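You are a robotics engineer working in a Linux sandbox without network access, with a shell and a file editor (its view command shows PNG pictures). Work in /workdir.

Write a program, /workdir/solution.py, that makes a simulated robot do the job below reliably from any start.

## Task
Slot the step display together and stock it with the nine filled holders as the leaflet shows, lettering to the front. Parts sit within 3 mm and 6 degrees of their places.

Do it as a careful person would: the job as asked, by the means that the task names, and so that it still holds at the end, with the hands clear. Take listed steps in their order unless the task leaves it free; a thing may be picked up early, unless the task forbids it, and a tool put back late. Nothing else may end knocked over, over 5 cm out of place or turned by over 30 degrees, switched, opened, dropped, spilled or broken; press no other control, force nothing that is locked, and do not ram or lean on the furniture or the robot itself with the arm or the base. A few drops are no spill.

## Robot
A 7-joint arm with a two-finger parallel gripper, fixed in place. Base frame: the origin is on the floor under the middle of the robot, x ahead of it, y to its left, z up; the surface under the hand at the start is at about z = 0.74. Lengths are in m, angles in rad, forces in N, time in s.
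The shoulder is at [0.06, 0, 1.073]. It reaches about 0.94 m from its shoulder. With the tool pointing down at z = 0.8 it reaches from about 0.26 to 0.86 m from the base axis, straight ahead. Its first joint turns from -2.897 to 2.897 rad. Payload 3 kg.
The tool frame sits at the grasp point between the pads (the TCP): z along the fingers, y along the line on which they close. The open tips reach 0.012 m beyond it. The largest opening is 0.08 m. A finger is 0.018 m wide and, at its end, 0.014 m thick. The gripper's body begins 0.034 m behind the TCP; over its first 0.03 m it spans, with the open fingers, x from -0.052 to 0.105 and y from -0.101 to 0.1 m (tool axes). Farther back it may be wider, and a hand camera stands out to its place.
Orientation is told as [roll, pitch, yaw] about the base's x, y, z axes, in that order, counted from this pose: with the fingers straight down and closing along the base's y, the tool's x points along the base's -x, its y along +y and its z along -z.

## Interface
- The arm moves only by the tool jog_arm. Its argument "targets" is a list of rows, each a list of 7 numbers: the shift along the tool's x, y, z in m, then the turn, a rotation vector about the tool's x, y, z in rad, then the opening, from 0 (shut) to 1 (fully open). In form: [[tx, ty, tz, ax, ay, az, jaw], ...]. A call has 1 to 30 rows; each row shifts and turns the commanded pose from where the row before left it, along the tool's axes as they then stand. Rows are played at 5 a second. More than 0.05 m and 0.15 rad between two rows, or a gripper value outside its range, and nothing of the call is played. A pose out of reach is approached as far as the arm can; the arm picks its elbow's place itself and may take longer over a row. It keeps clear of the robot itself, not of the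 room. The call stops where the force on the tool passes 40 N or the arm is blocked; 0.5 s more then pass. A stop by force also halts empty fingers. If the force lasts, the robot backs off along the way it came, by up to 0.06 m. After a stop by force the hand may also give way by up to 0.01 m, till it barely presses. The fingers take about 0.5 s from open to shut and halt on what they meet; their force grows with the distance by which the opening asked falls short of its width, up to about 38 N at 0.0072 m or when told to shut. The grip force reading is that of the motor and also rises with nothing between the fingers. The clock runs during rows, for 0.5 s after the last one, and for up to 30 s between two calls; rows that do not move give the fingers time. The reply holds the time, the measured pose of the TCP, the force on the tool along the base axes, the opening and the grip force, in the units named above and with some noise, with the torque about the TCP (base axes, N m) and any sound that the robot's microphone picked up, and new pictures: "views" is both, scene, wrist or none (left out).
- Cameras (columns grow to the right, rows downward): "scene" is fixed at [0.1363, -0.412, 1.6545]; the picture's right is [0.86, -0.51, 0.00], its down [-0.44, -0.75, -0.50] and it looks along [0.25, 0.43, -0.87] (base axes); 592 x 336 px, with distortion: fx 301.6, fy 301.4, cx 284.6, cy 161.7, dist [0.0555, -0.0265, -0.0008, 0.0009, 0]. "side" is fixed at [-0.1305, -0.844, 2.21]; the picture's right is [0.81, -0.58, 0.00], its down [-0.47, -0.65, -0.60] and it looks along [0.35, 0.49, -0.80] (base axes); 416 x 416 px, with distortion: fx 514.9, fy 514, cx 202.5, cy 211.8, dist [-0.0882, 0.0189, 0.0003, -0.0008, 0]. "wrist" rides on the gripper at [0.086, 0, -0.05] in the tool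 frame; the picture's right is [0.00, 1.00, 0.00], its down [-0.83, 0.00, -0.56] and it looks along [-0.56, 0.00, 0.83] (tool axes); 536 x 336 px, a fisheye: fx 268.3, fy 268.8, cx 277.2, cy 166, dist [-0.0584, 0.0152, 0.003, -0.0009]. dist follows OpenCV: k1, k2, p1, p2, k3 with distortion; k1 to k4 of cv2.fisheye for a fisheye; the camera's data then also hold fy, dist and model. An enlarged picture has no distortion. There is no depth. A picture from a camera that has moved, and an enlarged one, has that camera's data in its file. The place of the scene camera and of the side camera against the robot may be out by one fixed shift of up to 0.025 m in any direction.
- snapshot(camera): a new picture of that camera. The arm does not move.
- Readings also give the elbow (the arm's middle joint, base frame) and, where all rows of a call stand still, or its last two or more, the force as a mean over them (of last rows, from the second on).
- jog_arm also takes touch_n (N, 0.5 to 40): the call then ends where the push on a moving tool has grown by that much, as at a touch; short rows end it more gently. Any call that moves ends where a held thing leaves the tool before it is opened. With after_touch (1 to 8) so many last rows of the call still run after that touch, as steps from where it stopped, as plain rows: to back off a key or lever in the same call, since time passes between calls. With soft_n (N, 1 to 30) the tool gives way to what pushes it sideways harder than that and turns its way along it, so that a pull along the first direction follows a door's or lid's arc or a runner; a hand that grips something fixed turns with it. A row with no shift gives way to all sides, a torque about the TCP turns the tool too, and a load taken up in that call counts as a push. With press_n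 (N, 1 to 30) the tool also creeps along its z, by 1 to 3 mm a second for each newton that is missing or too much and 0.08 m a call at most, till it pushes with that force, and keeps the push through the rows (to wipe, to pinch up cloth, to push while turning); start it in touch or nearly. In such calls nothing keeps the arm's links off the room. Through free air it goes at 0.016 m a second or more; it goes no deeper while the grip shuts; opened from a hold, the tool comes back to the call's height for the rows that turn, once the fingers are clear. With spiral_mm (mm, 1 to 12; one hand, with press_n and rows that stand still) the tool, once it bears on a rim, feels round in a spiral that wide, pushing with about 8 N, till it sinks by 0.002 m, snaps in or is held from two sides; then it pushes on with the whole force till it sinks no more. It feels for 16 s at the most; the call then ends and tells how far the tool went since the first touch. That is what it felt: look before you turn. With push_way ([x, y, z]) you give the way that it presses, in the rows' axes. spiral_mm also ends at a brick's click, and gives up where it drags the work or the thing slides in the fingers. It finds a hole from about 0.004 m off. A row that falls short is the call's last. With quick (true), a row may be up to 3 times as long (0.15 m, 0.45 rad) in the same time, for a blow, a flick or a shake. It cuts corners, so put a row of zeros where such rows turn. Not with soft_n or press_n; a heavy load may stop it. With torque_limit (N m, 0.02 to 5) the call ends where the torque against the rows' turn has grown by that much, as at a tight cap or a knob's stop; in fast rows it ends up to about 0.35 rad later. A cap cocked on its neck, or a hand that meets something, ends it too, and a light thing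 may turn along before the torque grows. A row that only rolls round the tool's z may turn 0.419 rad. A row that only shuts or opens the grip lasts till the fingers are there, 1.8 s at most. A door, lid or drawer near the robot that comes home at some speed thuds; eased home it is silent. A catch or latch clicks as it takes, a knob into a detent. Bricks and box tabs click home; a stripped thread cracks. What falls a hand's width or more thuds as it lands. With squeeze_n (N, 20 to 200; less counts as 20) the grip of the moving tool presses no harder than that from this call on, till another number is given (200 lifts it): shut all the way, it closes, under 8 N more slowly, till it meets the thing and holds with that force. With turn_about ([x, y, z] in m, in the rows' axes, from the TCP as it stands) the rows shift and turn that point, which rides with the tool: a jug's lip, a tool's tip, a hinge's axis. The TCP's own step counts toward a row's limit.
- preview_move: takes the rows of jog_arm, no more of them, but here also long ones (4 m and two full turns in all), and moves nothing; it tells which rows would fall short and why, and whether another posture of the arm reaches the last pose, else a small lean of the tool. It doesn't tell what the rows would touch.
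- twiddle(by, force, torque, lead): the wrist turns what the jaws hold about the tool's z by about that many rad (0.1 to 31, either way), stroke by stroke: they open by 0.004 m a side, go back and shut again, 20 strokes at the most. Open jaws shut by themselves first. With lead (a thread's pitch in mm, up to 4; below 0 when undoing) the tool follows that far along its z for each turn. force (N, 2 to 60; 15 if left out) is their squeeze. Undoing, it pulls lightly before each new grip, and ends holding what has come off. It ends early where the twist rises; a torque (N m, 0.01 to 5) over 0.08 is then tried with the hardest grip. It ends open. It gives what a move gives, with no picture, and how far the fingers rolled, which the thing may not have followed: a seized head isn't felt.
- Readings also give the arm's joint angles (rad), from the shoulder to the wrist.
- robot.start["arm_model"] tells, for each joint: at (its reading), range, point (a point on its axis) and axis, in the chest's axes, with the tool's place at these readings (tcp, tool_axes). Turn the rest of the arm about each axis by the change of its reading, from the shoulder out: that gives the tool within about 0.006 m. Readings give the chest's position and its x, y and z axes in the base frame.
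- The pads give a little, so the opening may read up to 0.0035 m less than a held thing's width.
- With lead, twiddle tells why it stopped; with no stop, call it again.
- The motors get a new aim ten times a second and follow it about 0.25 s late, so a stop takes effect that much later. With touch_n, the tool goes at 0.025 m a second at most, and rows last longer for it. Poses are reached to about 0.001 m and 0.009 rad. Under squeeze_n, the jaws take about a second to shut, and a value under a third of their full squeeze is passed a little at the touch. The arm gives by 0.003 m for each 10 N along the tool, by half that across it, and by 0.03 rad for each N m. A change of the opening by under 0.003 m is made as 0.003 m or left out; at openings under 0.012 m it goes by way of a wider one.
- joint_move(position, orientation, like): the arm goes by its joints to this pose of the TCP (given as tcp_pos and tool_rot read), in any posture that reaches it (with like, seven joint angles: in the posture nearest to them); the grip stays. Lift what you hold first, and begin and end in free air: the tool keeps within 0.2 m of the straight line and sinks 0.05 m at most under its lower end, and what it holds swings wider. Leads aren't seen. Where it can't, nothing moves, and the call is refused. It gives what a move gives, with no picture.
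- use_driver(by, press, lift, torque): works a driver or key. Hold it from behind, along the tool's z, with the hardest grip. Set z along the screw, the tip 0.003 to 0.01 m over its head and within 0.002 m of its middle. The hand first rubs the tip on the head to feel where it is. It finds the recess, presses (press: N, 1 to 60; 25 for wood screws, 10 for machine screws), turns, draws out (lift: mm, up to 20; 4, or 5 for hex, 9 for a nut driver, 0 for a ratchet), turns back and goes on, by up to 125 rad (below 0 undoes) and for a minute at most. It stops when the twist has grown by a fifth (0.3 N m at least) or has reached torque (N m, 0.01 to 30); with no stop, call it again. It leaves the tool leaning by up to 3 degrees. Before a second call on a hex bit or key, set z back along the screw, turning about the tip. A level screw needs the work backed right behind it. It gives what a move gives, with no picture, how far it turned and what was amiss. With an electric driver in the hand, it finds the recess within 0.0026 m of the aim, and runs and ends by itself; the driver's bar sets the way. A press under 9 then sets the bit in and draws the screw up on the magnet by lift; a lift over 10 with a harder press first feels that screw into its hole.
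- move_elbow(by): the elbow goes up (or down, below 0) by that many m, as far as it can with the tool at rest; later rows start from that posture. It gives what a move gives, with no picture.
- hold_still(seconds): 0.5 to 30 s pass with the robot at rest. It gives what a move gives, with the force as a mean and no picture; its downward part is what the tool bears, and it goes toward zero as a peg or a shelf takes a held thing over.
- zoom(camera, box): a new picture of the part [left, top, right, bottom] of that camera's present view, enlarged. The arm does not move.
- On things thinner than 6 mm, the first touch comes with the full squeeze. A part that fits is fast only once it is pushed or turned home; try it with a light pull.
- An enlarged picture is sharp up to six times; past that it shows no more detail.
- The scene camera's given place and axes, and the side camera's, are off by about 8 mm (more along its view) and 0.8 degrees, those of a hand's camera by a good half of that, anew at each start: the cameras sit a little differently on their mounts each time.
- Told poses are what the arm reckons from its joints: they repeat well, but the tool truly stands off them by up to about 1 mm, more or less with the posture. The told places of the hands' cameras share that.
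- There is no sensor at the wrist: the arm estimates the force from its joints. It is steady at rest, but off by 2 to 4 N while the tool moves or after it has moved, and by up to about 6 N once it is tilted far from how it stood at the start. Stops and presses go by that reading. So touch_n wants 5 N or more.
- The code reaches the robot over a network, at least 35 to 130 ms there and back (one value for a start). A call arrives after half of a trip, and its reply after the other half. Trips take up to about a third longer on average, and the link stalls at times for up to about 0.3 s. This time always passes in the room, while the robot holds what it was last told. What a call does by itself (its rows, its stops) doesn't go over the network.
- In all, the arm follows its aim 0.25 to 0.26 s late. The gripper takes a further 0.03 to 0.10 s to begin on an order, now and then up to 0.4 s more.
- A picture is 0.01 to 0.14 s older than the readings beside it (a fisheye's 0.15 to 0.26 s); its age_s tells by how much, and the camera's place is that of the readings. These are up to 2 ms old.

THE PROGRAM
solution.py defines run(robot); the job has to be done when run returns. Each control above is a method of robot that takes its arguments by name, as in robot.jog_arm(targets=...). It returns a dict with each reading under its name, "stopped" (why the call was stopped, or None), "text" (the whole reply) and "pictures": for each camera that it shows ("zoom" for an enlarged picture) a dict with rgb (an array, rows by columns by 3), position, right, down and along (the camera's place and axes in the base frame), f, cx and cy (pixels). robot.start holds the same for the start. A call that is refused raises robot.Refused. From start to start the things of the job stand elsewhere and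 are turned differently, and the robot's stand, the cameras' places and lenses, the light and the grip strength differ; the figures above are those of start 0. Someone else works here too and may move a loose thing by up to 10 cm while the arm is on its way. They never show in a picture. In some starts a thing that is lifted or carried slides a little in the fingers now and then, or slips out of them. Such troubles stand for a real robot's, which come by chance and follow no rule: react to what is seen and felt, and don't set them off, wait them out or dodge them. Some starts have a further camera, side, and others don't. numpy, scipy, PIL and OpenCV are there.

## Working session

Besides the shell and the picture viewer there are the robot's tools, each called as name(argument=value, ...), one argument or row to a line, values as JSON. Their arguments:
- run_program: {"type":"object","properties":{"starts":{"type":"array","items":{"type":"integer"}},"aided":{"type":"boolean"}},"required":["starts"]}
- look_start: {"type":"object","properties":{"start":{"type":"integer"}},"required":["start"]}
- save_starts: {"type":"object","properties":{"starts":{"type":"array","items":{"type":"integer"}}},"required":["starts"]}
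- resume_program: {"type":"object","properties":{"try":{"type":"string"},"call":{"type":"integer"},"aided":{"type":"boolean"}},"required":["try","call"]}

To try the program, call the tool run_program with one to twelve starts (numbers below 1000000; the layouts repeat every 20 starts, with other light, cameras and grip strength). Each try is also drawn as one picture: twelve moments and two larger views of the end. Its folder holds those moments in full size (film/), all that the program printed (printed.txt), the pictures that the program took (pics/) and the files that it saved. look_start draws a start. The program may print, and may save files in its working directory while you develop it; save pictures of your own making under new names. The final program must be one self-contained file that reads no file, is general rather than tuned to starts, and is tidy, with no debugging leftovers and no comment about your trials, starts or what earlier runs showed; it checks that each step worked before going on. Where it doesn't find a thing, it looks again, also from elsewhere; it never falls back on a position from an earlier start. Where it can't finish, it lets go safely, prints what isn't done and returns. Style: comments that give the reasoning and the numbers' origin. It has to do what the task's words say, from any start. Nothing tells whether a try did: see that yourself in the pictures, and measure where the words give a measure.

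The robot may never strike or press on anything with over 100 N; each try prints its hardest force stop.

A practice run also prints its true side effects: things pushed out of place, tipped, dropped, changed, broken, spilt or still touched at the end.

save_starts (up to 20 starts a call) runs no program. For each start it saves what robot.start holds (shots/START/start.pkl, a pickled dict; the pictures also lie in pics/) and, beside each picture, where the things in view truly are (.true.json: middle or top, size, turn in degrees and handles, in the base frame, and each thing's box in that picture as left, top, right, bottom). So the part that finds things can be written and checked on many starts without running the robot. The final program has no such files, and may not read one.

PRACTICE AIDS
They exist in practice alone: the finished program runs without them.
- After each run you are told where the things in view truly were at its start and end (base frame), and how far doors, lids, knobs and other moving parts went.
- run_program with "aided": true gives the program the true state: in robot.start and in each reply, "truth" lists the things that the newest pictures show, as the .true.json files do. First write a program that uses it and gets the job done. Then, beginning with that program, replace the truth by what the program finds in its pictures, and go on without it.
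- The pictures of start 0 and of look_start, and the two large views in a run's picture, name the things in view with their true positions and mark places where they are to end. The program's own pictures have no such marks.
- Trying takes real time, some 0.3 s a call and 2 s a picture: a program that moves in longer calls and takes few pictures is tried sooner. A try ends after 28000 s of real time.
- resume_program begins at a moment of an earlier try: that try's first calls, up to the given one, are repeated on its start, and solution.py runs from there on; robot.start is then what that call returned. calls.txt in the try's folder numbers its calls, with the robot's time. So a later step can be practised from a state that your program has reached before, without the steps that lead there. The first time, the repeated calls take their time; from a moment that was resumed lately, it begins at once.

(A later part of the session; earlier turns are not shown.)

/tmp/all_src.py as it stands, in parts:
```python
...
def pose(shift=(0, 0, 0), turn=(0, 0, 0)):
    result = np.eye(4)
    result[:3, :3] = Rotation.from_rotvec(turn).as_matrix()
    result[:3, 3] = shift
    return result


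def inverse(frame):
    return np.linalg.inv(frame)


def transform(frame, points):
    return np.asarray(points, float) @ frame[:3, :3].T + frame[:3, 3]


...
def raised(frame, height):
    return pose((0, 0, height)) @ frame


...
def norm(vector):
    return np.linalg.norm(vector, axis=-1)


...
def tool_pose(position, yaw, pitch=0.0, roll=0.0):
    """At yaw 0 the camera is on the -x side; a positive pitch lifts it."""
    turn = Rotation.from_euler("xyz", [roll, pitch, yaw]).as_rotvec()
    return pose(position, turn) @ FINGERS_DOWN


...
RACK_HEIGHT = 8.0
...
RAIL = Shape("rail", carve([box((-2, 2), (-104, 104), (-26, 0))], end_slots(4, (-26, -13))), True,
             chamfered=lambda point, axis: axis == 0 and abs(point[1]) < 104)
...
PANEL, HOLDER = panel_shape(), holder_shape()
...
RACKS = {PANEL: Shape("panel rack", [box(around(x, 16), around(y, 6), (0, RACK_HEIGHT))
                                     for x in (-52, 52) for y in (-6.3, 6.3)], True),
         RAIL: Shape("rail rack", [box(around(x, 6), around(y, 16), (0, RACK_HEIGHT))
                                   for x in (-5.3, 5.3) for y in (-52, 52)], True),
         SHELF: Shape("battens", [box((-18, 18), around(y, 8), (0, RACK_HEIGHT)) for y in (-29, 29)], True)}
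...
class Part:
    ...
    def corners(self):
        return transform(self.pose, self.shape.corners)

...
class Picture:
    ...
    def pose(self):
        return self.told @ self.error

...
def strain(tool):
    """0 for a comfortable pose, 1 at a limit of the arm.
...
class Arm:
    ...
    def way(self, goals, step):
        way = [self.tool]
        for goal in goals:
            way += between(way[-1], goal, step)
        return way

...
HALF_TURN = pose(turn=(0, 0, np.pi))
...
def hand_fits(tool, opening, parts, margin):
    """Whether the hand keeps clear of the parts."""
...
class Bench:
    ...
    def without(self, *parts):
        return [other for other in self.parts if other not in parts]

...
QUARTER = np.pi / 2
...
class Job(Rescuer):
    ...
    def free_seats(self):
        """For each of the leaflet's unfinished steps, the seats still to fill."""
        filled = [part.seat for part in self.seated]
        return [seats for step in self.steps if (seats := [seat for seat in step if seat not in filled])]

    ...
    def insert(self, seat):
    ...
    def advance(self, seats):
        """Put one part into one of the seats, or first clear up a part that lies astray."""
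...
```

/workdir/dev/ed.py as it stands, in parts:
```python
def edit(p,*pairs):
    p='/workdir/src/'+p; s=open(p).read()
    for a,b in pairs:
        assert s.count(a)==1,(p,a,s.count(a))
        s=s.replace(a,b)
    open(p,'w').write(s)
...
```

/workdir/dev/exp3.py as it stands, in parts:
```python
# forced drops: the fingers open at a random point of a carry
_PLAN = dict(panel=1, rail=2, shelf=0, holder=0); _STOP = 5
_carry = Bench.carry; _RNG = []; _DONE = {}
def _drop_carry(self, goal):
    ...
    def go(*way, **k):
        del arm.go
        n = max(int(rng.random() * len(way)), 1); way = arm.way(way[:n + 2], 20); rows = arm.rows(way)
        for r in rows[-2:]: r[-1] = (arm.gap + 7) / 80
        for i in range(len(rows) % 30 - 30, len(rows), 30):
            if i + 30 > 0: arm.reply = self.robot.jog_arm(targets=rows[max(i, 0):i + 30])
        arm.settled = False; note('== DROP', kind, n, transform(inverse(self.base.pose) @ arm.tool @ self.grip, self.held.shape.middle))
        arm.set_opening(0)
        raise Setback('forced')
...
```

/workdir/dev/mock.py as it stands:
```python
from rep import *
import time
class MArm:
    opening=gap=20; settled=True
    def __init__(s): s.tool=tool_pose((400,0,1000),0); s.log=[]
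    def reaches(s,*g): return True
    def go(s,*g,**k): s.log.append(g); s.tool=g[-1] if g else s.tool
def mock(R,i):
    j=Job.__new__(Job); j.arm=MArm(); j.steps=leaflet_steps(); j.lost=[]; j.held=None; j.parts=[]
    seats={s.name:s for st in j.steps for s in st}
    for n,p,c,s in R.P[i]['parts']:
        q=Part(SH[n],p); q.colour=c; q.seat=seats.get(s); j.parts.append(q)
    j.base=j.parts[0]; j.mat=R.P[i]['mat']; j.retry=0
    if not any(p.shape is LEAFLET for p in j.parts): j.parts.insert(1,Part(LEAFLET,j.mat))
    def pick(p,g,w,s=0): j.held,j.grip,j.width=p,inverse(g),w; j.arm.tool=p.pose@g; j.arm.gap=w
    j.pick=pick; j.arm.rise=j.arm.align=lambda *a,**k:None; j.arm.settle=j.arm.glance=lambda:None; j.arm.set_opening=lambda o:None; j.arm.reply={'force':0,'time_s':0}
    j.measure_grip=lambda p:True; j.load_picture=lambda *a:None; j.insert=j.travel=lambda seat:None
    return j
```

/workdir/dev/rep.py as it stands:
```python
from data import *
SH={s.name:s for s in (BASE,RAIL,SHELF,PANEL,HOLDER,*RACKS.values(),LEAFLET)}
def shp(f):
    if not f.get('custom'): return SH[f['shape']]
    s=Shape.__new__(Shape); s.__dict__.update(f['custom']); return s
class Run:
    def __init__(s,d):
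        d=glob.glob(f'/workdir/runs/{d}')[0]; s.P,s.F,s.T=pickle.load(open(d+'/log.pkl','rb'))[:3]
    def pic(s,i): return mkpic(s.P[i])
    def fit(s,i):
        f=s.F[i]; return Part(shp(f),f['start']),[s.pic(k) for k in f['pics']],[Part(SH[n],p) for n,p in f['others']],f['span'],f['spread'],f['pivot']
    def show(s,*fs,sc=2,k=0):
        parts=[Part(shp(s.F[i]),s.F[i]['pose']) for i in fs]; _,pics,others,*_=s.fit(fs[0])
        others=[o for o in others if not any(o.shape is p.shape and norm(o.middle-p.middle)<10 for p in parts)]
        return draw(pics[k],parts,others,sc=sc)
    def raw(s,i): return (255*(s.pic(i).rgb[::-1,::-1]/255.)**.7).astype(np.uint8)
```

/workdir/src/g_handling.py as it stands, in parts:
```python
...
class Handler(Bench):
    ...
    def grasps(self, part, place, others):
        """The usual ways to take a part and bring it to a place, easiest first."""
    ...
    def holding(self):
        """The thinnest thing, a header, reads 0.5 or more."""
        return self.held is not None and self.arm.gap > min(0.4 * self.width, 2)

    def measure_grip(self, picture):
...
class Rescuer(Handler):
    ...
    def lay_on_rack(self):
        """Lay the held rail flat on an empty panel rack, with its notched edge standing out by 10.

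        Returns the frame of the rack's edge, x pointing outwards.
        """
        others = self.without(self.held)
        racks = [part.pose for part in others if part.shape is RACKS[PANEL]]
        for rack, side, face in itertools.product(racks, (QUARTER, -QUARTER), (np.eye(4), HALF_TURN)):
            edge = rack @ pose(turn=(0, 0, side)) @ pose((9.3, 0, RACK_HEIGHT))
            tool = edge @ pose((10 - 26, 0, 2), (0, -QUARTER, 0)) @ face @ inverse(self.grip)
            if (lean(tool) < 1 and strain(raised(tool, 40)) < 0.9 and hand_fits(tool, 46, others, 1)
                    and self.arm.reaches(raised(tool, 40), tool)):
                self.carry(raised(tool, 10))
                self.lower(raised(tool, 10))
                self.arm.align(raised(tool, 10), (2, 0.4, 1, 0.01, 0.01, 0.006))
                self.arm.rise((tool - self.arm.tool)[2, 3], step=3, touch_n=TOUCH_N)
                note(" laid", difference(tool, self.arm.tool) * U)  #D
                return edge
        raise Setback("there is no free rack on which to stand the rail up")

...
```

```bash
cd /workdir && cat > /tmp/e1.py <<'EOF'
import sys; sys.path.insert(0,'dev')
from ed import *
edit('g_handling.py',('''        """The thinnest thing, a header, reads 0.5 or more."""
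        return self.held is not None and self.arm.gap > min(0.4 * self.width, 2)
''','''        """Empty fingers read 0; the thinnest thing, the very top of a header, reads 0.3."""
        return self.held is not None and self.arm.gap > 0.05
'''))
s=open('dev/exp3.py').read()
s=s.replace("way = arm.way(way[:n + 2], 20); rows","way = list(way[:n + 2])\n        if kind == 'rail' and rng.random() < _FLAT: way += [way[-1] @ pose(turn=(rng.choice([-.3, .3]), 0, 0))] * 4\n        way = arm.way(way, 20); rows").replace("_STOP = 5","_STOP = 5; _FLAT = 0.6")
open('dev/exp3.py','w').write(s)
EOF
python3 /tmp/e1.py; cat > dev/plan.py <<'EOF'
_SEED = 2; _PLAN = dict(panel=1, rail=2, shelf=0, holder=0); _STOP = 5; _CALLS = 800
_run3 = _run
def _run(robot):
    global _STOP
    k = int(robot.start['pictures']['wrist']['rgb'].sum()) % 2
    if k == 0: _PLAN.update(panel=0, rail=3)
    _run3(robot)
EOF
cat > dev/sum <<'EOF'
#!/bin/bash
# sum RUN START : one line per drop
cd /workdir; dev/ev $1 $2 300 | grep -v "== [a-z]\|out of reach, appr\|set down" | awk '!/no part for|no rescue/ || seen[$4]++<2' | sed 's/\] \[/|/; s/ f[0-9]* / /; s/SEARCH [a-z ]* /S /; s/^\(p[0-9]*\) == DROP \([a-z]*\).*/#D \2/; s/== RESCUE to [a-z ]*\([0-9.]*\).*/Rto \1/; s/== RESCUE [a-z ]* \([0-9.]* [TF]\).*/R \1/; s/\([0-9]\.[0-9]\)[0-9]/\1/g; s/-0\.0/0/g; s/0\.0/0/g; s/!! SETBACK/!/; s/\(levered [0-9.]*\).*/\1/; s/stopped in row [0-9]*://' | cut -c1-60 | tr '\n' ';' | tr -s ' ' | sed 's/#D/\n D/g'; echo
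EOF
chmod +x dev/sum; cat > /tmp/t9.py <<'EOF'
from mock import *
import data
for name,i,f in (('025_start41',63,0),('025_start40',122,0),('025_start35',43,0),('025_start32',43,0)):
    R=Run(name); j=mock(R,i); j.face_lettering_forward=lambda p:None; j.look_at_load=lambda *a:None; j.find_lost=lambda:None; t=time.time()
    try: j.advance(j.free_seats()[0])
    except Setback as e: print('setback',e)
    print(name,round(time.time()-t))
j=mock(Run('025_start32'),27); 
for p,s in zip([p for p in j.loose if p.shape is RAIL and p.colour=='plain'],j.steps[1][1:]): p.seat=s; p.pose=j.base.pose@s.pose
g=[p for p in j.loose if p.colour=='green'][0]; print([x[:3,3] for x in j.grasps(g,j.base.pose@j.steps[1][0].pose,j.without(g))])
EOF
dev/py /tmp/t9.py; dev/mk.sh dev/log.py dev/exp3.py dev/plan.py; python3 dev/fake.py
```

```text
== front rail 0
025_start41 0
== RESCUE to front rail 26 0.01 0.0
setback there is no free rack on which to stand the rail up
025_start40 0
!! no rescue rail 0
!! no rescue rail 0
!! no rescue rail 0
== middle rail 0
025_start35 2
!! no rescue rail 0
!! no rescue rail 0
== RESCUE to middle rail 4 0.15 0.15
025_start32 2
[array([  0., -25.,   3.]), array([ 0., 25.,  3.])]
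undefined set()
unused set()
```

```bash
cd /workdir && cat > /tmp/t9.py <<'EOF'
from mock import *
for name,i in (('025_start40',122),('025_start35',43),('025_start41',63)):
    j=mock(Run(name),i); oth=[p for p in j.parts if p.colour!='green']; out=[]
    for rack in [p.pose for p in oth if p.shape is RACKS[PANEL]]:
        for side,s in itertools.product((QUARTER,-QUARTER),(1,-1)):
            edge=rack@pose(turn=(0,0,side))@pose((9.3,0,8)); tool=edge@tool_pose((-3,0,11),s*QUARTER)
            out.append((round(float(strain(raised(tool,40))),1),[o.shape.name for o in oth if not hand_fits(tool,46,[o],1)]))
    print(name,out)
EOF
dev/py /tmp/t9.py
```

```text
025_start40 [(0.0, ['rail']), (0.6, ['rail']), (0.6, ['shelf']), (0.0, ['shelf']), (0.0, ['leaflet']), (0.4, ['leaflet']), (0.5, ['leaflet']), (0.0, ['leaflet'])]
025_start35 [(0.0, []), (0.3, []), (0.4, ['shelf']), (0.0, ['shelf']), (1.3, ['leaflet']), (1.3, ['leaflet']), (0.9, ['leaflet']), (0.9, ['leaflet'])]
025_start41 [(1.6, []), (1.6, []), (1.2, ['shelf']), (1.2, ['shelf']), (3.1, ['leaflet']), (3.1, ['leaflet']), (2.7, ['leaflet']), (2.7, ['leaflet'])]
```

```bash
cd /workdir && cat > /tmp/e1.py <<'EOF'
import sys; sys.path.insert(0,'dev')
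from ed import *
edit('g_handling.py',("on an empty panel rack","on an empty rack"),
("""        racks = [part.pose for part in others if part.shape is RACKS[PANEL]]
        for rack, side, face in itertools.product(racks, (QUARTER, -QUARTER), (np.eye(4), HALF_TURN)):
            edge = rack @ pose(turn=(0, 0, side)) @ pose((9.3, 0, RACK_HEIGHT))
""","""        racks = sorted((part for part in others if part.shape is RACKS[RAIL]),
                       key=lambda rack: norm(rack.middle - self.mat[:3, 3]))
        for rack, side, face in itertools.product(racks, *[(np.eye(4), HALF_TURN)] * 2):
            edge = rack.pose @ side @ pose(rack.shape.corners[-1] * (1, 0, 1))
"""),("hand_fits(tool, 46, others, 1)","hand_fits(tool, 32, others, 0.5)"))
EOF
python3 /tmp/e1.py; cat > /tmp/t9.py <<'EOF'
from mock import *
for name,i in (('025_start40',122),('025_start35',43),('025_start41',63)):
    j=mock(Run(name),i); j.face_lettering_forward=lambda p:None; j.look_at_load=lambda *a:None; j.find_lost=lambda:None
    g=[p for p in j.loose if p.colour=='green'][0]
    if i<100: g.pose=j.base.pose@pose((-100,0,-10) if i==43 else (-190,0,-2),(0,QUARTER,0))
    def so(o): j.arm.opening=o
    j.arm.set_opening=so
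    try: j.advance(j.free_seats()[0])
    except Setback as e: print('setback',e)
    print(name,[transform(inverse(j.base.pose),x[-1][:3,3])[[0,2]].round(1) for x in j.arm.log[-7:]])
EOF
dev/py /tmp/t9.py | sed 's/array//g'; dev/mk.sh dev/log.py dev/exp3.py dev/plan.py; python3 dev/fake.py
```

```text
== RESCUE to front rail 26 0.01 0.0
  carry 39 46.1
 laid [  0.03  -0.   -10.     0.    -0.    -0.  ]
 levered 26 0
025_start40 [([-125.4,   18. ]), ([-128.4,    6. ]), ([-126.6,    6. ]), ([-124.7,    6. ]), ([-122.8,    6. ]), ([-120.9,    6. ]), ([-119.9,    6. ])]
!! no rescue rail 0
!! no rescue rail 0
!! no rescue rail 0
== middle rail 0
025_start35 []
== RESCUE to front rail 26 0.0 0.0
  carry 30 48.74
 laid [  0.    -0.03 -10.    -0.     0.     0.  ]
 levered 26 0
025_start41 [([-125. ,   19.5]), ([-128.,    6.]), ([-126.1,    6. ]), ([-124.2,    6. ]), ([-122.3,    6. ]), ([-120.5,    6. ]), ([-119.5,    6. ])]
undefined set()
unused set()
```

run_program(
  starts=[36,46,47,48,49,50,51,52,53,55,60,61],
  aided=true,
)

```text
start 36: the program ran to its end; ended at 1478 s after 814 calls; force stops 0; side effects: none; picture: runs/026_start36/film.png
truly, at the start (base frame, m): stepped side panel middle [0.677, 0.396, 0.797], turned -180.0 degrees; stepped side panel middle [0.722, 0.396, 0.797], turned -180.0 degrees; name board middle [0.442, 0.134, 0.759], turned -90.0 degrees; pocket shelf middle [0.45, 0.402, 0.758], turned -90.0 degrees; filled gift holder middle [0.577, -0.128, 0.804], turned -92.0 degrees; filled gift holder middle [0.48, -0.028, 0.804], turned 38.0 degrees; filled gift holder middle [0.677, -0.21, 0.804], turned -78.0 degrees; notched rail middle [0.478, 0.134, 0.759], turned -90.0 degrees; pocket shelf middle [0.53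, 0.402, 0.758], turned -90.0 degrees; filled gift holder middle [0.494, -0.201, 0.804], turned -176.0 degrees; filled gift holder middle [0.677, -0.046, 0.804], turned -89.0 degrees; filled gift holder middle [0.477, -0.128, 0.804], turned -82.0 degrees; notched rail middle [0.514, 0.134, 0.759], turned -90.0 degrees; pocket shelf middle [0.61, 0.402, 0.758], turned -90.0 degrees; filled gift holder middle [0.577, -0.21, 0.804], turned -100.0 degrees; filled gift holder middle [0.677, -0.128, 0.804], turned -93.0 degrees
truly, at the end (base frame, m): stepped side panel middle [0.644, 0.227, 0.801], turned -90.0 degrees; stepped side panel middle [0.644, 0.041, 0.801], turned -90.0 degrees; name board middle [0.463, 0.14, 0.753], turned -90.0 degrees; pocket shelf middle [0.45, 0.402, 0.758], turned -90.0 degrees; filled gift holder middle [0.577, -0.128, 0.804], turned -92.0 degrees; filled gift holder middle [0.5, -0.036, 0.804], turned 30.0 degrees; filled gift holder middle [0.677, -0.21, 0.804], turned -78.0 degrees; notched rail middle [0.55, 0.138, 0.759], turned -90.0 degrees; pocket shelf middle [0.53, 0.402, 0.758], turned -90.0 degrees; filled gift holder middle [0.494, -0.201, 0.804], turned -176.0 degrees; filled gift holder middle [0.677, -0.046, 0.804], turned -89.0 degrees; filled gift holder middle [0.477, -0.128, 0.804], turned -82.0 degrees; notched rail middle [0.625, 0.135, 0.803], turned -90.0 degrees; pocket shelf middle [0.61, 0.402, 0.758], turned -90.0 degrees; filled gift holder middle [0.577, -0.21, 0.804], turned -100.0 degrees; filled gift holder middle [0.677, -0.128, 0.804], turned -93.0 degrees
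seated 3

start 46: the program ran to its end; ended at 1648 s after 834 calls; force stops 0; side effects: none; picture: runs/026_start46/film.png
truly, at the start (base frame, m): stepped side panel middle [0.163, 0.653, 0.797], turned -135.0 degrees; stepped side panel middle [0.195, 0.684, 0.797], turned -135.0 degrees; name board middle [0.182, 0.301, 0.759], turned -45.0 degrees; pocket shelf middle [-0.001, 0.496, 0.758], turned -45.0 degrees; filled gift holder middle [0.463, 0.212, 0.804], turned -47.0 degrees; filled gift holder middle [0.315, 0.198, 0.804], turned 137.0 degrees; filled gift holder middle [0.592, 0.224, 0.804], turned -33.0 degrees; notched rail middle [0.208, 0.327, 0.759], turned -45.0 degrees; pocket shelf middle [0.055, 0.553, 0.758], turned -45.0 degrees; filled gift holder middle [0.433, 0.093, 0.804], turned -134.0 degrees; filled gift holder middle [0.476, 0.34, 0.804], turned -44.0 degrees; filled gift holder middle [0.378, 0.126, 0.804], turned -173.0 degrees; notched rail middle [0.233, 0.352, 0.759], turned -45.0 degrees; pocket shelf middle [0.112, 0.61, 0.758], turned -45.0 degrees; filled gift holder middle [0.521, 0.154, 0.804], turned -55.0 degrees; filled gift holder middle [0.534, 0.282, 0.804], turned -48.0 degrees
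truly, at the end (base frame, m): stepped side panel middle [0.197, 0.55, 0.761], turned -1.0 degrees; stepped side panel middle [0.249, 0.653, 0.761], turned 55.0 degrees; name board middle [0.162, 0.662, 0.765], turned -42.0 degrees; pocket shelf middle [-0.001, 0.496, 0.758], turned -45.0 degrees; filled gift holder middle [0.463, 0.212, 0.804], turned -47.0 degrees; filled gift holder middle [0.315, 0.198, 0.804], turned 137.0 degrees; filled gift holder middle [0.592, 0.224, 0.804], turned -33.0 degrees; notched rail middle [0.118, 0.495, 0.768], turned -77.0 degrees; pocket shelf middle [0.055, 0.553, 0.759], turned -45.0 degrees; filled gift holder middle [0.433, 0.093, 0.804], turned -134.0 degrees; filled gift holder middle [0.476, 0.34, 0.804], turned -44.0 degrees; filled gift holder middle [0.378, 0.126, 0.804], turned -172.0 degrees; notched rail middle [0.112, 0.486, 0.763], turned -76.0 degrees; pocket shelf middle [0.112, 0.609, 0.761], turned -46.0 degrees; filled gift holder middle [0.521, 0.154, 0.804], turned -55.0 degrees; filled gift holder middle [0.534, 0.282, 0.804], turned -48.0 degrees
seated 3

start 47: the program ran to its end; ended at 1180 s after 603 calls; force stops 0; side effects: none; picture: runs/026_start47/film.png
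truly, at the start (base frame, m): stepped side panel middle [0.163, 0.723, 0.797], turned -135.0 degrees; stepped side panel middle [0.195, 0.755, 0.797], turned -135.0 degrees; name board middle [0.182, 0.372, 0.759], turned -45.0 degrees; pocket shelf middle [-0.001, 0.567, 0.758], turned -45.0 degrees; filled gift holder middle [0.477, 0.295, 0.804], turned 38.0 degrees; filled gift holder middle [0.335, 0.27, 0.804], turned -40.0 degrees; filled gift holder middle [0.609, 0.295, 0.804], turned -77.0 degrees; notched rail middle [0.208, 0.397, 0.759], turned -45.0 degrees; pocket shelf middle [0.055, 0.624, 0.758], turned -45.0 degrees; filled gift holder middle [0.435, 0.143, 0.804], turned 157.0 degrees; filled gift holder middle [0.476, 0.411, 0.804], turned -44.0 degrees; filled gift holder middle [0.393, 0.212, 0.804], turned -37.0 degrees; notched rail middle [0.233, 0.423, 0.759], turned -45.0 degrees; pocket shelf middle [0.112, 0.68, 0.758], turned -45.0 degrees; filled gift holder middle [0.521, 0.224, 0.804], turned -55.0 degrees; filled gift holder middle [0.534, 0.353, 0.804], turned -48.0 degrees
truly, at the end (base frame, m): stepped side panel middle [0.259, 0.581, 0.801], turned -45.0 degrees; stepped side panel middle [0.391, 0.449, 0.801], turned -45.0 degrees; name board middle [0.272, 0.462, 0.775], turned -45.0 degrees; pocket shelf middle [-0.001, 0.567, 0.758], turned -45.0 degrees; filled gift holder middle [0.477, 0.295, 0.804], turned 38.0 degrees; filled gift holder middle [0.335, 0.27, 0.804], turned -40.0 degrees; filled gift holder middle [0.609, 0.295, 0.804], turned -77.0 degrees; notched rail middle [0.312, 0.502, 0.803], turned -45.0 degrees; pocket shelf middle [0.055, 0.624, 0.758], turned -45.0 degrees; filled gift holder middle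 [0.435, 0.143, 0.804], turned 157.0 degrees; filled gift holder middle [0.476, 0.411, 0.804], turned -44.0 degrees; filled gift holder middle [0.393, 0.212, 0.804], turned -37.0 degrees; notched rail middle [0.263, 0.448, 0.771], turned -45.0 degrees; pocket shelf middle [0.112, 0.68, 0.758], turned -45.0 degrees; filled gift holder middle [0.521, 0.224, 0.804], turned -55.0 degrees; filled gift holder middle [0.534, 0.353, 0.804], turned -48.0 degrees
seated 4

start 48: the program ran to its end; ended at 1029 s after 440 calls; force stops 0; side effects: none; picture: runs/026_start48/film.png
truly, at the start (base frame, m): stepped side panel middle [0.269, 0.688, 0.797], turned -135.0 degrees; stepped side panel middle [0.301, 0.72, 0.797], turned -135.0 degrees; name board middle [0.289, 0.337, 0.759], turned -45.0 degrees; pocket shelf middle [0.105, 0.532, 0.758], turned -45.0 degrees; filled gift holder middle [0.569, 0.247, 0.804], turned -47.0 degrees; filled gift holder middle [0.455, 0.245, 0.804], turned 24.0 degrees; filled gift holder middle [0.698, 0.26, 0.804], turned -33.0 degrees; notched rail middle [0.314, 0.362, 0.759], turned -45.0 degrees; pocket shelf middle [0.161, 0.588, 0.758], turned -45.0 degrees; filled gift holder middle [0.557, 0.118, 0.804], turned -51.0 degrees; filled gift holder middle [0.582, 0.376, 0.804], turned -44.0 degrees; filled gift holder middle [0.499, 0.176, 0.804], turned -37.0 degrees; notched rail middle [0.339, 0.387, 0.759], turned -45.0 degrees; pocket shelf middle [0.218, 0.645, 0.758], turned -45.0 degrees; filled gift holder middle [0.638, 0.205, 0.804], turned -140.0 degrees; filled gift holder middle [0.64, 0.318, 0.804], turned -48.0 degrees
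truly, at the end (base frame, m): stepped side panel middle [0.365, 0.545, 0.801], turned -45.0 degrees; stepped side panel middle [0.497, 0.414, 0.801], turned -45.0 degrees; name board middle [0.33, 0.385, 0.758], turned -45.0 degrees; pocket shelf middle [0.105, 0.532, 0.758], turned -45.0 degrees; filled gift holder middle [0.569, 0.247, 0.804], turned -47.0 degrees; filled gift holder middle [0.455, 0.245, 0.804], turned 24.0 degrees; filled gift holder middle [0.698, 0.26, 0.804], turned -33.0 degrees; notched rail middle [0.314, 0.362, 0.759], turned -45.0 degrees; pocket shelf middle [0.161, 0.588, 0.758], turned -45.0 degrees; filled gift holder middle [0.557, 0.118, 0.804], turned -51.0 degrees; filled gift holder middle [0.582, 0.376, 0.804], turned -44.0 degrees; filled gift holder middle [0.499, 0.176, 0.804], turned -37.0 degrees; notched rail middle [0.34, 0.388, 0.759], turned -45.0 degrees; pocket shelf middle [0.218, 0.645, 0.758], turned -45.0 degrees; filled gift holder middle [0.638, 0.205, 0.804], turned -140.0 degrees; filled gift holder middle [0.64, 0.318, 0.804], turned -48.0 degrees
seated 2

start 49: the program ran to its end; ended at 979 s after 513 calls; force stops 0; side effects: none; picture: runs/026_start49/film.png
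truly, at the start (base frame, m): stepped side panel middle [0.234, 0.794, 0.797], turned -135.0 degrees; stepped side panel middle [0.266, 0.826, 0.797], turned -135.0 degrees; name board middle [0.253, 0.443, 0.759], turned -45.0 degrees; pocket shelf middle [0.069, 0.638, 0.758], turned -45.0 degrees; filled gift holder middle [0.534, 0.353, 0.804], turned -47.0 degrees; filled gift holder middle [0.42, 0.351, 0.804], turned -88.0 degrees; filled gift holder middle [0.661, 0.352, 0.804], turned -67.0 degrees; notched rail middle [0.279, 0.468, 0.759], turned -45.0 degrees; pocket shelf middle [0.126, 0.694, 0.758], turned -45.0 degrees; filled gift holder middle [0.521, 0.224, 0.804], turned -51.0 degrees; filled gift holder middle [0.536, 0.492, 0.804], turned -138.0 degrees; filled gift holder middle [0.463, 0.282, 0.804], turned -37.0 degrees; notched rail middle [0.304, 0.494, 0.759], turned -45.0 degrees; pocket shelf middle [0.182, 0.751, 0.758], turned -45.0 degrees; filled gift holder middle [0.592, 0.295, 0.804], turned -55.0 degrees; filled gift holder middle [0.605, 0.424, 0.804], turned -48.0 degrees
truly, at the end (base frame, m): stepped side panel middle [0.33, 0.651, 0.801], turned -45.0 degrees; stepped side panel middle [0.462, 0.52, 0.801], turned -45.0 degrees; name board middle [0.343, 0.533, 0.775], turned -45.0 degrees; pocket shelf middle [0.069, 0.638, 0.758], turned -45.0 degrees; filled gift holder middle [0.534, 0.353, 0.804], turned -47.0 degrees; filled gift holder middle [0.42, 0.351, 0.804], turned -88.0 degrees; filled gift holder middle [0.661, 0.351, 0.804], turned -66.0 degrees; notched rail middle [0.422, 0.612, 0.831], turned -45.0 degrees; pocket shelf middle [0.126, 0.694, 0.758], turned -45.0 degrees; filled gift holder middle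 [0.521, 0.224, 0.804], turned -51.0 degrees; filled gift holder middle [0.536, 0.492, 0.804], turned -138.0 degrees; filled gift holder middle [0.463, 0.282, 0.804], turned -37.0 degrees; notched rail middle [0.383, 0.572, 0.803], turned -45.0 degrees; pocket shelf middle [0.182, 0.751, 0.758], turned -45.0 degrees; filled gift holder middle [0.592, 0.295, 0.804], turned -55.0 degrees; filled gift holder middle [0.605, 0.424, 0.804], turned -48.0 degrees
seated 5

start 50: the program ran to its end; ended at 1651 s after 824 calls; force stops 0; side effects: none; picture: runs/026_start50/film.png
truly, at the start (base frame, m): stepped side panel middle [0.234, 0.723, 0.797], turned -135.0 degrees; stepped side panel middle [0.266, 0.755, 0.797], turned -135.0 degrees; name board middle [0.253, 0.372, 0.759], turned -45.0 degrees; pocket shelf middle [0.069, 0.567, 0.758], turned -45.0 degrees; filled gift holder middle [0.539, 0.302, 0.804], turned 140.0 degrees; filled gift holder middle [0.413, 0.284, 0.804], turned -44.0 degrees; filled gift holder middle [0.663, 0.295, 0.804], turned -33.0 degrees; notched rail middle [0.279, 0.397, 0.759], turned -45.0 degrees; pocket shelf middle [0.126, 0.624, 0.758], turned -45.0 degrees; filled gift holder middle [0.515, 0.163, 0.804], turned 116.0 degrees; filled gift holder middle [0.547, 0.411, 0.804], turned -44.0 degrees; filled gift holder middle [0.463, 0.212, 0.804], turned -37.0 degrees; notched rail middle [0.304, 0.423, 0.759], turned -45.0 degrees; pocket shelf middle [0.182, 0.68, 0.758], turned -45.0 degrees; filled gift holder middle [0.592, 0.224, 0.804], turned -55.0 degrees; filled gift holder middle [0.605, 0.353, 0.804], turned -48.0 degrees
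truly, at the end (base frame, m): stepped side panel middle [0.332, 0.582, 0.801], turned -45.0 degrees; stepped side panel middle [0.463, 0.451, 0.801], turned -45.0 degrees; name board middle [0.345, 0.463, 0.775], turned -45.0 degrees; pocket shelf middle [0.069, 0.567, 0.758], turned -45.0 degrees; filled gift holder middle [0.547, 0.301, 0.804], turned 135.0 degrees; filled gift holder middle [0.415, 0.282, 0.804], turned -45.0 degrees; filled gift holder middle [0.663, 0.295, 0.804], turned -33.0 degrees; notched rail middle [0.317, 0.433, 0.754], turned -50.0 degrees; pocket shelf middle [0.126, 0.624, 0.758], turned -45.0 degrees; filled gift holder middle [0.515, 0.163, 0.804], turned 116.0 degrees; filled gift holder middle [0.547, 0.411, 0.804], turned -44.0 degrees; filled gift holder middle [0.463, 0.212, 0.804], turned -37.0 degrees; notched rail middle [0.384, 0.503, 0.803], turned -45.0 degrees; pocket shelf middle [0.183, 0.68, 0.758], turned -45.0 degrees; filled gift holder middle [0.592, 0.224, 0.804], turned -55.0 degrees; filled gift holder middle [0.605, 0.353, 0.804], turned -48.0 degrees
seated 4

start 51: the program ran to its end; ended at 1408 s after 695 calls; force stops 0; side effects: none; picture: runs/026_start51/film.png
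truly, at the start (base frame, m): stepped side panel middle [0.34, 0.688, 0.797], turned -135.0 degrees; stepped side panel middle [0.372, 0.72, 0.797], turned -135.0 degrees; name board middle [0.359, 0.337, 0.759], turned -45.0 degrees; pocket shelf middle [0.175, 0.532, 0.758], turned -45.0 degrees; filled gift holder middle [0.64, 0.247, 0.804], turned -47.0 degrees; filled gift holder middle [0.511, 0.234, 0.804], turned -40.0 degrees; filled gift holder middle [0.769, 0.26, 0.804], turned -33.0 degrees; notched rail middle [0.385, 0.362, 0.759], turned -45.0 degrees; pocket shelf middle [0.232, 0.588, 0.758], turned -45.0 degrees; filled gift holder middle [0.627, 0.118, 0.804], turned -51.0 degrees; filled gift holder middle [0.653, 0.376, 0.804], turned -44.0 degrees; filled gift holder middle [0.576, 0.182, 0.804], turned 17.0 degrees; notched rail middle [0.41, 0.387, 0.759], turned -45.0 degrees; pocket shelf middle [0.289, 0.645, 0.758], turned -45.0 degrees; filled gift holder middle [0.698, 0.189, 0.804], turned -55.0 degrees; filled gift holder middle [0.718, 0.328, 0.804], turned -27.0 degrees
truly, at the end (base frame, m): stepped side panel middle [0.587, 0.43, 0.801], turned -60.0 degrees; stepped side panel middle [0.495, 0.591, 0.801], turned -60.0 degrees; name board middle [0.476, 0.473, 0.775], turned -60.0 degrees; pocket shelf middle [0.176, 0.532, 0.758], turned -45.0 degrees; filled gift holder middle [0.64, 0.247, 0.804], turned -47.0 degrees; filled gift holder middle [0.511, 0.234, 0.804], turned -40.0 degrees; filled gift holder middle [0.769, 0.26, 0.804], turned -33.0 degrees; notched rail middle [0.573, 0.528, 0.831], turned -60.0 degrees; pocket shelf middle [0.232, 0.588, 0.758], turned -45.0 degrees; filled gift holder middle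 [0.627, 0.118, 0.804], turned -51.0 degrees; filled gift holder middle [0.653, 0.376, 0.804], turned -44.0 degrees; filled gift holder middle [0.576, 0.182, 0.804], turned 17.0 degrees; notched rail middle [0.525, 0.501, 0.803], turned -60.0 degrees; pocket shelf middle [0.289, 0.645, 0.758], turned -45.0 degrees; filled gift holder middle [0.698, 0.189, 0.804], turned -55.0 degrees; filled gift holder middle [0.718, 0.328, 0.804], turned -27.0 degrees
seated 5

start 52: the program ran to its end; ended at 1242 s after 604 calls; force stops 0; side effects: none; picture: runs/026_start52/film.png
truly, at the start (base frame, m): stepped side panel middle [0.305, 0.653, 0.797], turned -135.0 degrees; stepped side panel middle [0.337, 0.684, 0.797], turned -135.0 degrees; name board middle [0.324, 0.301, 0.759], turned -45.0 degrees; pocket shelf middle [0.14, 0.496, 0.758], turned -45.0 degrees; filled gift holder middle [0.605, 0.212, 0.804], turned -47.0 degrees; filled gift holder middle [0.468, 0.211, 0.804], turned 121.0 degrees; filled gift holder middle [0.733, 0.224, 0.804], turned -33.0 degrees; notched rail middle [0.349, 0.327, 0.759], turned -45.0 degrees; pocket shelf middle [0.197, 0.553, 0.758], turned -45.0 degrees; filled gift holder middle [0.592, 0.083, 0.804], turned -51.0 degrees; filled gift holder middle [0.617, 0.34, 0.804], turned -44.0 degrees; filled gift holder middle [0.534, 0.141, 0.804], turned -37.0 degrees; notched rail middle [0.375, 0.352, 0.759], turned -45.0 degrees; pocket shelf middle [0.253, 0.61, 0.758], turned -45.0 degrees; filled gift holder middle [0.663, 0.154, 0.804], turned -55.0 degrees; filled gift holder middle [0.675, 0.282, 0.804], turned -48.0 degrees
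truly, at the end (base frame, m): stepped side panel middle [0.401, 0.51, 0.801], turned -45.0 degrees; stepped side panel middle [0.533, 0.379, 0.801], turned -45.0 degrees; name board middle [0.388, 0.369, 0.748], turned -45.0 degrees; pocket shelf middle [0.14, 0.496, 0.758], turned -45.0 degrees; filled gift holder middle [0.605, 0.212, 0.804], turned -47.0 degrees; filled gift holder middle [0.468, 0.211, 0.804], turned 121.0 degrees; filled gift holder middle [0.733, 0.224, 0.804], turned -33.0 degrees; notched rail middle [0.493, 0.471, 0.831], turned -45.0 degrees; pocket shelf middle [0.197, 0.553, 0.758], turned -45.0 degrees; filled gift holder middle [0.592, 0.083, 0.804], turned -51.0 degrees; filled gift holder middle [0.617, 0.34, 0.804], turned -44.0 degrees; filled gift holder middle [0.534, 0.141, 0.804], turned -37.0 degrees; notched rail middle [0.454, 0.431, 0.803], turned -45.0 degrees; pocket shelf middle [0.253, 0.61, 0.758], turned -45.0 degrees; filled gift holder middle [0.663, 0.154, 0.804], turned -55.0 degrees; filled gift holder middle [0.675, 0.282, 0.804], turned -48.0 degrees
seated 4

start 53: the program ran to its end; ended at 1148 s after 561 calls; force stops 0; side effects: none; picture: runs/026_start53/film.png
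truly, at the start (base frame, m): stepped side panel middle [0.163, 0.653, 0.797], turned -135.0 degrees; stepped side panel middle [0.195, 0.684, 0.797], turned -135.0 degrees; name board middle [0.182, 0.301, 0.759], turned -45.0 degrees; pocket shelf middle [-0.001, 0.496, 0.758], turned -45.0 degrees; filled gift holder middle [0.461, 0.19, 0.804], turned 66.0 degrees; filled gift holder middle [0.335, 0.199, 0.804], turned -40.0 degrees; filled gift holder middle [0.588, 0.208, 0.804], turned -163.0 degrees; notched rail middle [0.208, 0.327, 0.759], turned -45.0 degrees; pocket shelf middle [0.055, 0.553, 0.758], turned -45.0 degrees; filled gift holder middle [0.451, 0.083, 0.804], turned -51.0 degrees; filled gift holder middle [0.494, 0.337, 0.804], turned -137.0 degrees; filled gift holder middle [0.393, 0.141, 0.804], turned -37.0 degrees; notched rail middle [0.233, 0.352, 0.759], turned -45.0 degrees; pocket shelf middle [0.112, 0.61, 0.758], turned -45.0 degrees; filled gift holder middle [0.521, 0.154, 0.804], turned -55.0 degrees; filled gift holder middle [0.534, 0.282, 0.804], turned -48.0 degrees
truly, at the end (base frame, m): stepped side panel middle [0.259, 0.51, 0.801], turned -45.0 degrees; stepped side panel middle [0.391, 0.379, 0.801], turned -45.0 degrees; name board middle [0.252, 0.368, 0.748], turned -45.0 degrees; pocket shelf middle [-0.001, 0.496, 0.758], turned -45.0 degrees; filled gift holder middle [0.461, 0.19, 0.804], turned 66.0 degrees; filled gift holder middle [0.335, 0.199, 0.804], turned -40.0 degrees; filled gift holder middle [0.588, 0.208, 0.804], turned -163.0 degrees; notched rail middle [0.351, 0.471, 0.831], turned -45.0 degrees; pocket shelf middle [0.055, 0.553, 0.758], turned -45.0 degrees; filled gift holder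 middle [0.451, 0.083, 0.804], turned -51.0 degrees; filled gift holder middle [0.494, 0.337, 0.804], turned -137.0 degrees; filled gift holder middle [0.393, 0.141, 0.804], turned -37.0 degrees; notched rail middle [0.312, 0.431, 0.803], turned -45.0 degrees; pocket shelf middle [0.112, 0.61, 0.758], turned -45.0 degrees; filled gift holder middle [0.521, 0.154, 0.804], turned -55.0 degrees; filled gift holder middle [0.534, 0.282, 0.804], turned -48.0 degrees
seated 4

start 55: the program ran to its end; ended at 1532 s after 808 calls; force stops 0; side effects: none; picture: runs/026_start55/film.png
truly, at the start (base frame, m): stepped side panel middle [0.305, 0.723, 0.797], turned -135.0 degrees; stepped side panel middle [0.337, 0.755, 0.797], turned -135.0 degrees; name board middle [0.324, 0.372, 0.759], turned -45.0 degrees; pocket shelf middle [0.14, 0.567, 0.758], turned -45.0 degrees; filled gift holder middle [0.605, 0.282, 0.804], turned -47.0 degrees; filled gift holder middle [0.47, 0.252, 0.804], turned -134.0 degrees; filled gift holder middle [0.733, 0.295, 0.804], turned -33.0 degrees; notched rail middle [0.349, 0.397, 0.759], turned -45.0 degrees; pocket shelf middle [0.197, 0.624, 0.758], turned -45.0 degrees; filled gift holder middle [0.592, 0.154, 0.804], turned -51.0 degrees; filled gift holder middle [0.62, 0.422, 0.804], turned 102.0 degrees; filled gift holder middle [0.534, 0.212, 0.804], turned -37.0 degrees; notched rail middle [0.375, 0.423, 0.759], turned -45.0 degrees; pocket shelf middle [0.253, 0.68, 0.758], turned -45.0 degrees; filled gift holder middle [0.663, 0.224, 0.804], turned -55.0 degrees; filled gift holder middle [0.668, 0.34, 0.804], turned -79.0 degrees
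truly, at the end (base frame, m): stepped side panel middle [0.401, 0.581, 0.801], turned -45.0 degrees; stepped side panel middle [0.533, 0.449, 0.801], turned -45.0 degrees; name board middle [0.334, 0.376, 0.755], turned -39.0 degrees; pocket shelf middle [0.14, 0.567, 0.758], turned -45.0 degrees; filled gift holder middle [0.605, 0.282, 0.804], turned -47.0 degrees; filled gift holder middle [0.479, 0.298, 0.804], turned -135.0 degrees; filled gift holder middle [0.733, 0.295, 0.804], turned -33.0 degrees; notched rail middle [0.393, 0.434, 0.752], turned -47.0 degrees; pocket shelf middle [0.197, 0.624, 0.758], turned -45.0 degrees; filled gift holder middle [0.592, 0.154, 0.804], turned -51.0 degrees; filled gift holder middle [0.62, 0.422, 0.804], turned 102.0 degrees; filled gift holder middle [0.534, 0.212, 0.804], turned -37.0 degrees; notched rail middle [0.453, 0.502, 0.803], turned -45.0 degrees; pocket shelf middle [0.253, 0.68, 0.758], turned -45.0 degrees; filled gift holder middle [0.663, 0.224, 0.804], turned -55.0 degrees; filled gift holder middle [0.668, 0.34, 0.804], turned -79.0 degrees
seated 3

start 60: the program ran to its end; ended at 1215 s after 587 calls; force stops 0; side effects: none; picture: runs/026_start60/film.png
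truly, at the start (base frame, m): stepped side panel middle [0.577, 0.296, 0.797], turned 180.0 degrees; stepped side panel middle [0.622, 0.296, 0.797], turned -180.0 degrees; name board middle [0.342, 0.034, 0.759], turned -90.0 degrees; pocket shelf middle [0.35, 0.302, 0.758], turned -90.0 degrees; filled gift holder middle [0.477, -0.228, 0.804], turned -92.0 degrees; filled gift holder middle [0.377, -0.146, 0.804], turned -85.0 degrees; filled gift holder middle [0.577, -0.31, 0.804], turned -78.0 degrees; notched rail middle [0.378, 0.034, 0.759], turned -90.0 degrees; pocket shelf middle [0.43, 0.302, 0.758], turned -90.0 degrees; filled gift holder middle [0.377, -0.31, 0.804], turned -96.0 degrees; filled gift holder middle [0.574, -0.163, 0.804], turned 3.0 degrees; filled gift holder middle [0.37, -0.235, 0.804], turned 178.0 degrees; notched rail middle [0.414, 0.034, 0.759], turned -90.0 degrees; pocket shelf middle [0.51, 0.302, 0.758], turned -90.0 degrees; filled gift holder middle [0.477, -0.31, 0.804], turned -100.0 degrees; filled gift holder middle [0.577, -0.228, 0.804], turned -93.0 degrees
truly, at the end (base frame, m): stepped side panel middle [0.545, 0.127, 0.801], turned -90.0 degrees; stepped side panel middle [0.545, -0.059, 0.801], turned -90.0 degrees; name board middle [0.367, 0.036, 0.759], turned -90.0 degrees; pocket shelf middle [0.35, 0.302, 0.758], turned -90.0 degrees; filled gift holder middle [0.477, -0.228, 0.804], turned -92.0 degrees; filled gift holder middle [0.377, -0.146, 0.804], turned -85.0 degrees; filled gift holder middle [0.577, -0.31, 0.804], turned -78.0 degrees; notched rail middle [0.378, 0.034, 0.759], turned -90.0 degrees; pocket shelf middle [0.43, 0.302, 0.758], turned -90.0 degrees; filled gift holder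 middle [0.377, -0.31, 0.804], turned -96.0 degrees; filled gift holder middle [0.574, -0.163, 0.804], turned 3.0 degrees; filled gift holder middle [0.37, -0.235, 0.804], turned 177.0 degrees; notched rail middle [0.526, 0.035, 0.803], turned -90.0 degrees; pocket shelf middle [0.51, 0.302, 0.758], turned -90.0 degrees; filled gift holder middle [0.477, -0.31, 0.804], turned -100.0 degrees; filled gift holder middle [0.577, -0.228, 0.804], turned -93.0 degrees
seated 3

start 61: the program ran to its end; ended at 1599 s after 802 calls; force stops 0; side effects: none; picture: runs/026_start61/film.png
truly, at the start (base frame, m): stepped side panel middle [0.234, 0.794, 0.797], turned -135.0 degrees; stepped side panel middle [0.266, 0.826, 0.797], turned -135.0 degrees; name board middle [0.253, 0.443, 0.759], turned -45.0 degrees; pocket shelf middle [0.069, 0.638, 0.758], turned -45.0 degrees; filled gift holder middle [0.534, 0.353, 0.804], turned -47.0 degrees; filled gift holder middle [0.405, 0.354, 0.804], turned 123.0 degrees; filled gift holder middle [0.663, 0.366, 0.804], turned -33.0 degrees; notched rail middle [0.279, 0.468, 0.759], turned -45.0 degrees; pocket shelf middle [0.126, 0.694, 0.758], turned -45.0 degrees; filled gift holder middle [0.497, 0.235, 0.804], turned -108.0 degrees; filled gift holder middle [0.54, 0.476, 0.804], turned -165.0 degrees; filled gift holder middle [0.474, 0.297, 0.804], turned 35.0 degrees; notched rail middle [0.304, 0.494, 0.759], turned -45.0 degrees; pocket shelf middle [0.182, 0.751, 0.758], turned -45.0 degrees; filled gift holder middle [0.592, 0.295, 0.804], turned -55.0 degrees; filled gift holder middle [0.605, 0.424, 0.804], turned -48.0 degrees
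truly, at the end (base frame, m): stepped side panel middle [0.335, 0.67, 0.801], turned -49.0 degrees; stepped side panel middle [0.457, 0.53, 0.801], turned -49.0 degrees; name board middle [0.337, 0.492, 0.748], turned -48.0 degrees; pocket shelf middle [0.068, 0.635, 0.758], turned -40.0 degrees; filled gift holder middle [0.534, 0.353, 0.804], turned -47.0 degrees; filled gift holder middle [0.42, 0.345, 0.804], turned 45.0 degrees; filled gift holder middle [0.663, 0.366, 0.804], turned -33.0 degrees; notched rail middle [0.424, 0.624, 0.831], turned -49.0 degrees; pocket shelf middle [0.126, 0.694, 0.758], turned -45.0 degrees; filled gift holder middle [0.496, 0.235, 0.804], turned -108.0 degrees; filled gift holder middle [0.54, 0.476, 0.804], turned -165.0 degrees; filled gift holder middle [0.473, 0.297, 0.804], turned 35.0 degrees; notched rail middle [0.381, 0.588, 0.803], turned -49.0 degrees; pocket shelf middle [0.182, 0.751, 0.758], turned -45.0 degrees; filled gift holder middle [0.592, 0.295, 0.804], turned -55.0 degrees; filled gift holder middle [0.605, 0.424, 0.804], turned -48.0 degrees
seated 4
```

```bash
cd /workdir && ls && ls runs | tail -30 && wc -l src/*.py && cat dev/mk.sh dev/sum dev/ev
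```

```text
__pycache__
dev
pics
runs
shots
solution.py
src
src_v1
src_v2
src_v3
start0
024_start21606
024_start21707
024_start21808
024_start21909
024_start22010
024_start22111
025_start32
025_start33
025_start34
025_start35
025_start36
025_start37
025_start38
025_start39
025_start40
025_start41
025_start43
025_start45
026_start36
026_start46
026_start47
026_start48
026_start49
026_start50
026_start51
026_start52
026_start53
026_start55
026_start60
026_start61
    68 src/a_basics.py
   236 src/b_shapes.py
    52 src/c_camera.py
   309 src/d_vision.py
   117 src/dd_fallen.py
   217 src/e_arm.py
   301 src/f_bench.py
   379 src/g_handling.py
   312 src/h_job.py
  1991 total
#!/bin/bash
# usage: mk.sh [dev suffix files]
cd /workdir; cat src/*.py "$@" > solution.py; python3 -m py_compile solution.py
#!/bin/bash
# sum RUN START : one line per drop
cd /workdir; dev/ev $1 $2 300 | grep -v "== [a-z]\|out of reach, appr\|set down" | awk '!/no part for|no rescue/ || seen[$4]++<2' | sed 's/\] \[/|/; s/ f[0-9]* / /; s/SEARCH [a-z ]* /S /; s/^\(p[0-9]*\) == DROP \([a-z]*\).*/#D \2/; s/== RESCUE to [a-z ]*\([0-9.]*\).*/Rto \1/; s/== RESCUE [a-z ]* \([0-9.]* [TF]\).*/R \1/; s/\([0-9]\.[0-9]\)[0-9]/\1/g; s/-0\.0/0/g; s/0\.0/0/g; s/!! SETBACK/!/; s/\(levered [0-9.]*\).*/\1/; s/stopped in row [0-9]*://' | cut -c1-60 | tr '\n' ';' | tr -s ' ' | sed 's/#D/\n D/g'; echo
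#!/bin/bash
# ev RUN START [n] [extra pattern]
grep -E "==|!!|levered|set down|Error${4:+|$4}| TRUE" -B0 /workdir/runs/$1_start$2/log.txt >/dev/null
awk -v pat="==|!!|levered|set down|Error${4:+|$4}" '/SEARCH/{s=$0; sub(/\[[^\[]*\]$/,"",s); next} / TRUE/{print s; s=""; next} $0~pat{if(s!="")print s; s=""; print}' /workdir/runs/$1_start$2/log.txt | grep -v "every row\|would fall\|SETBACK forced\|!! jog_arm" | sed -E 's/([0-9]{2})\.[0-9]+/\1/g; s/^c[0-9]+ //' | cut -c1-135 | head -${3:-20}
```

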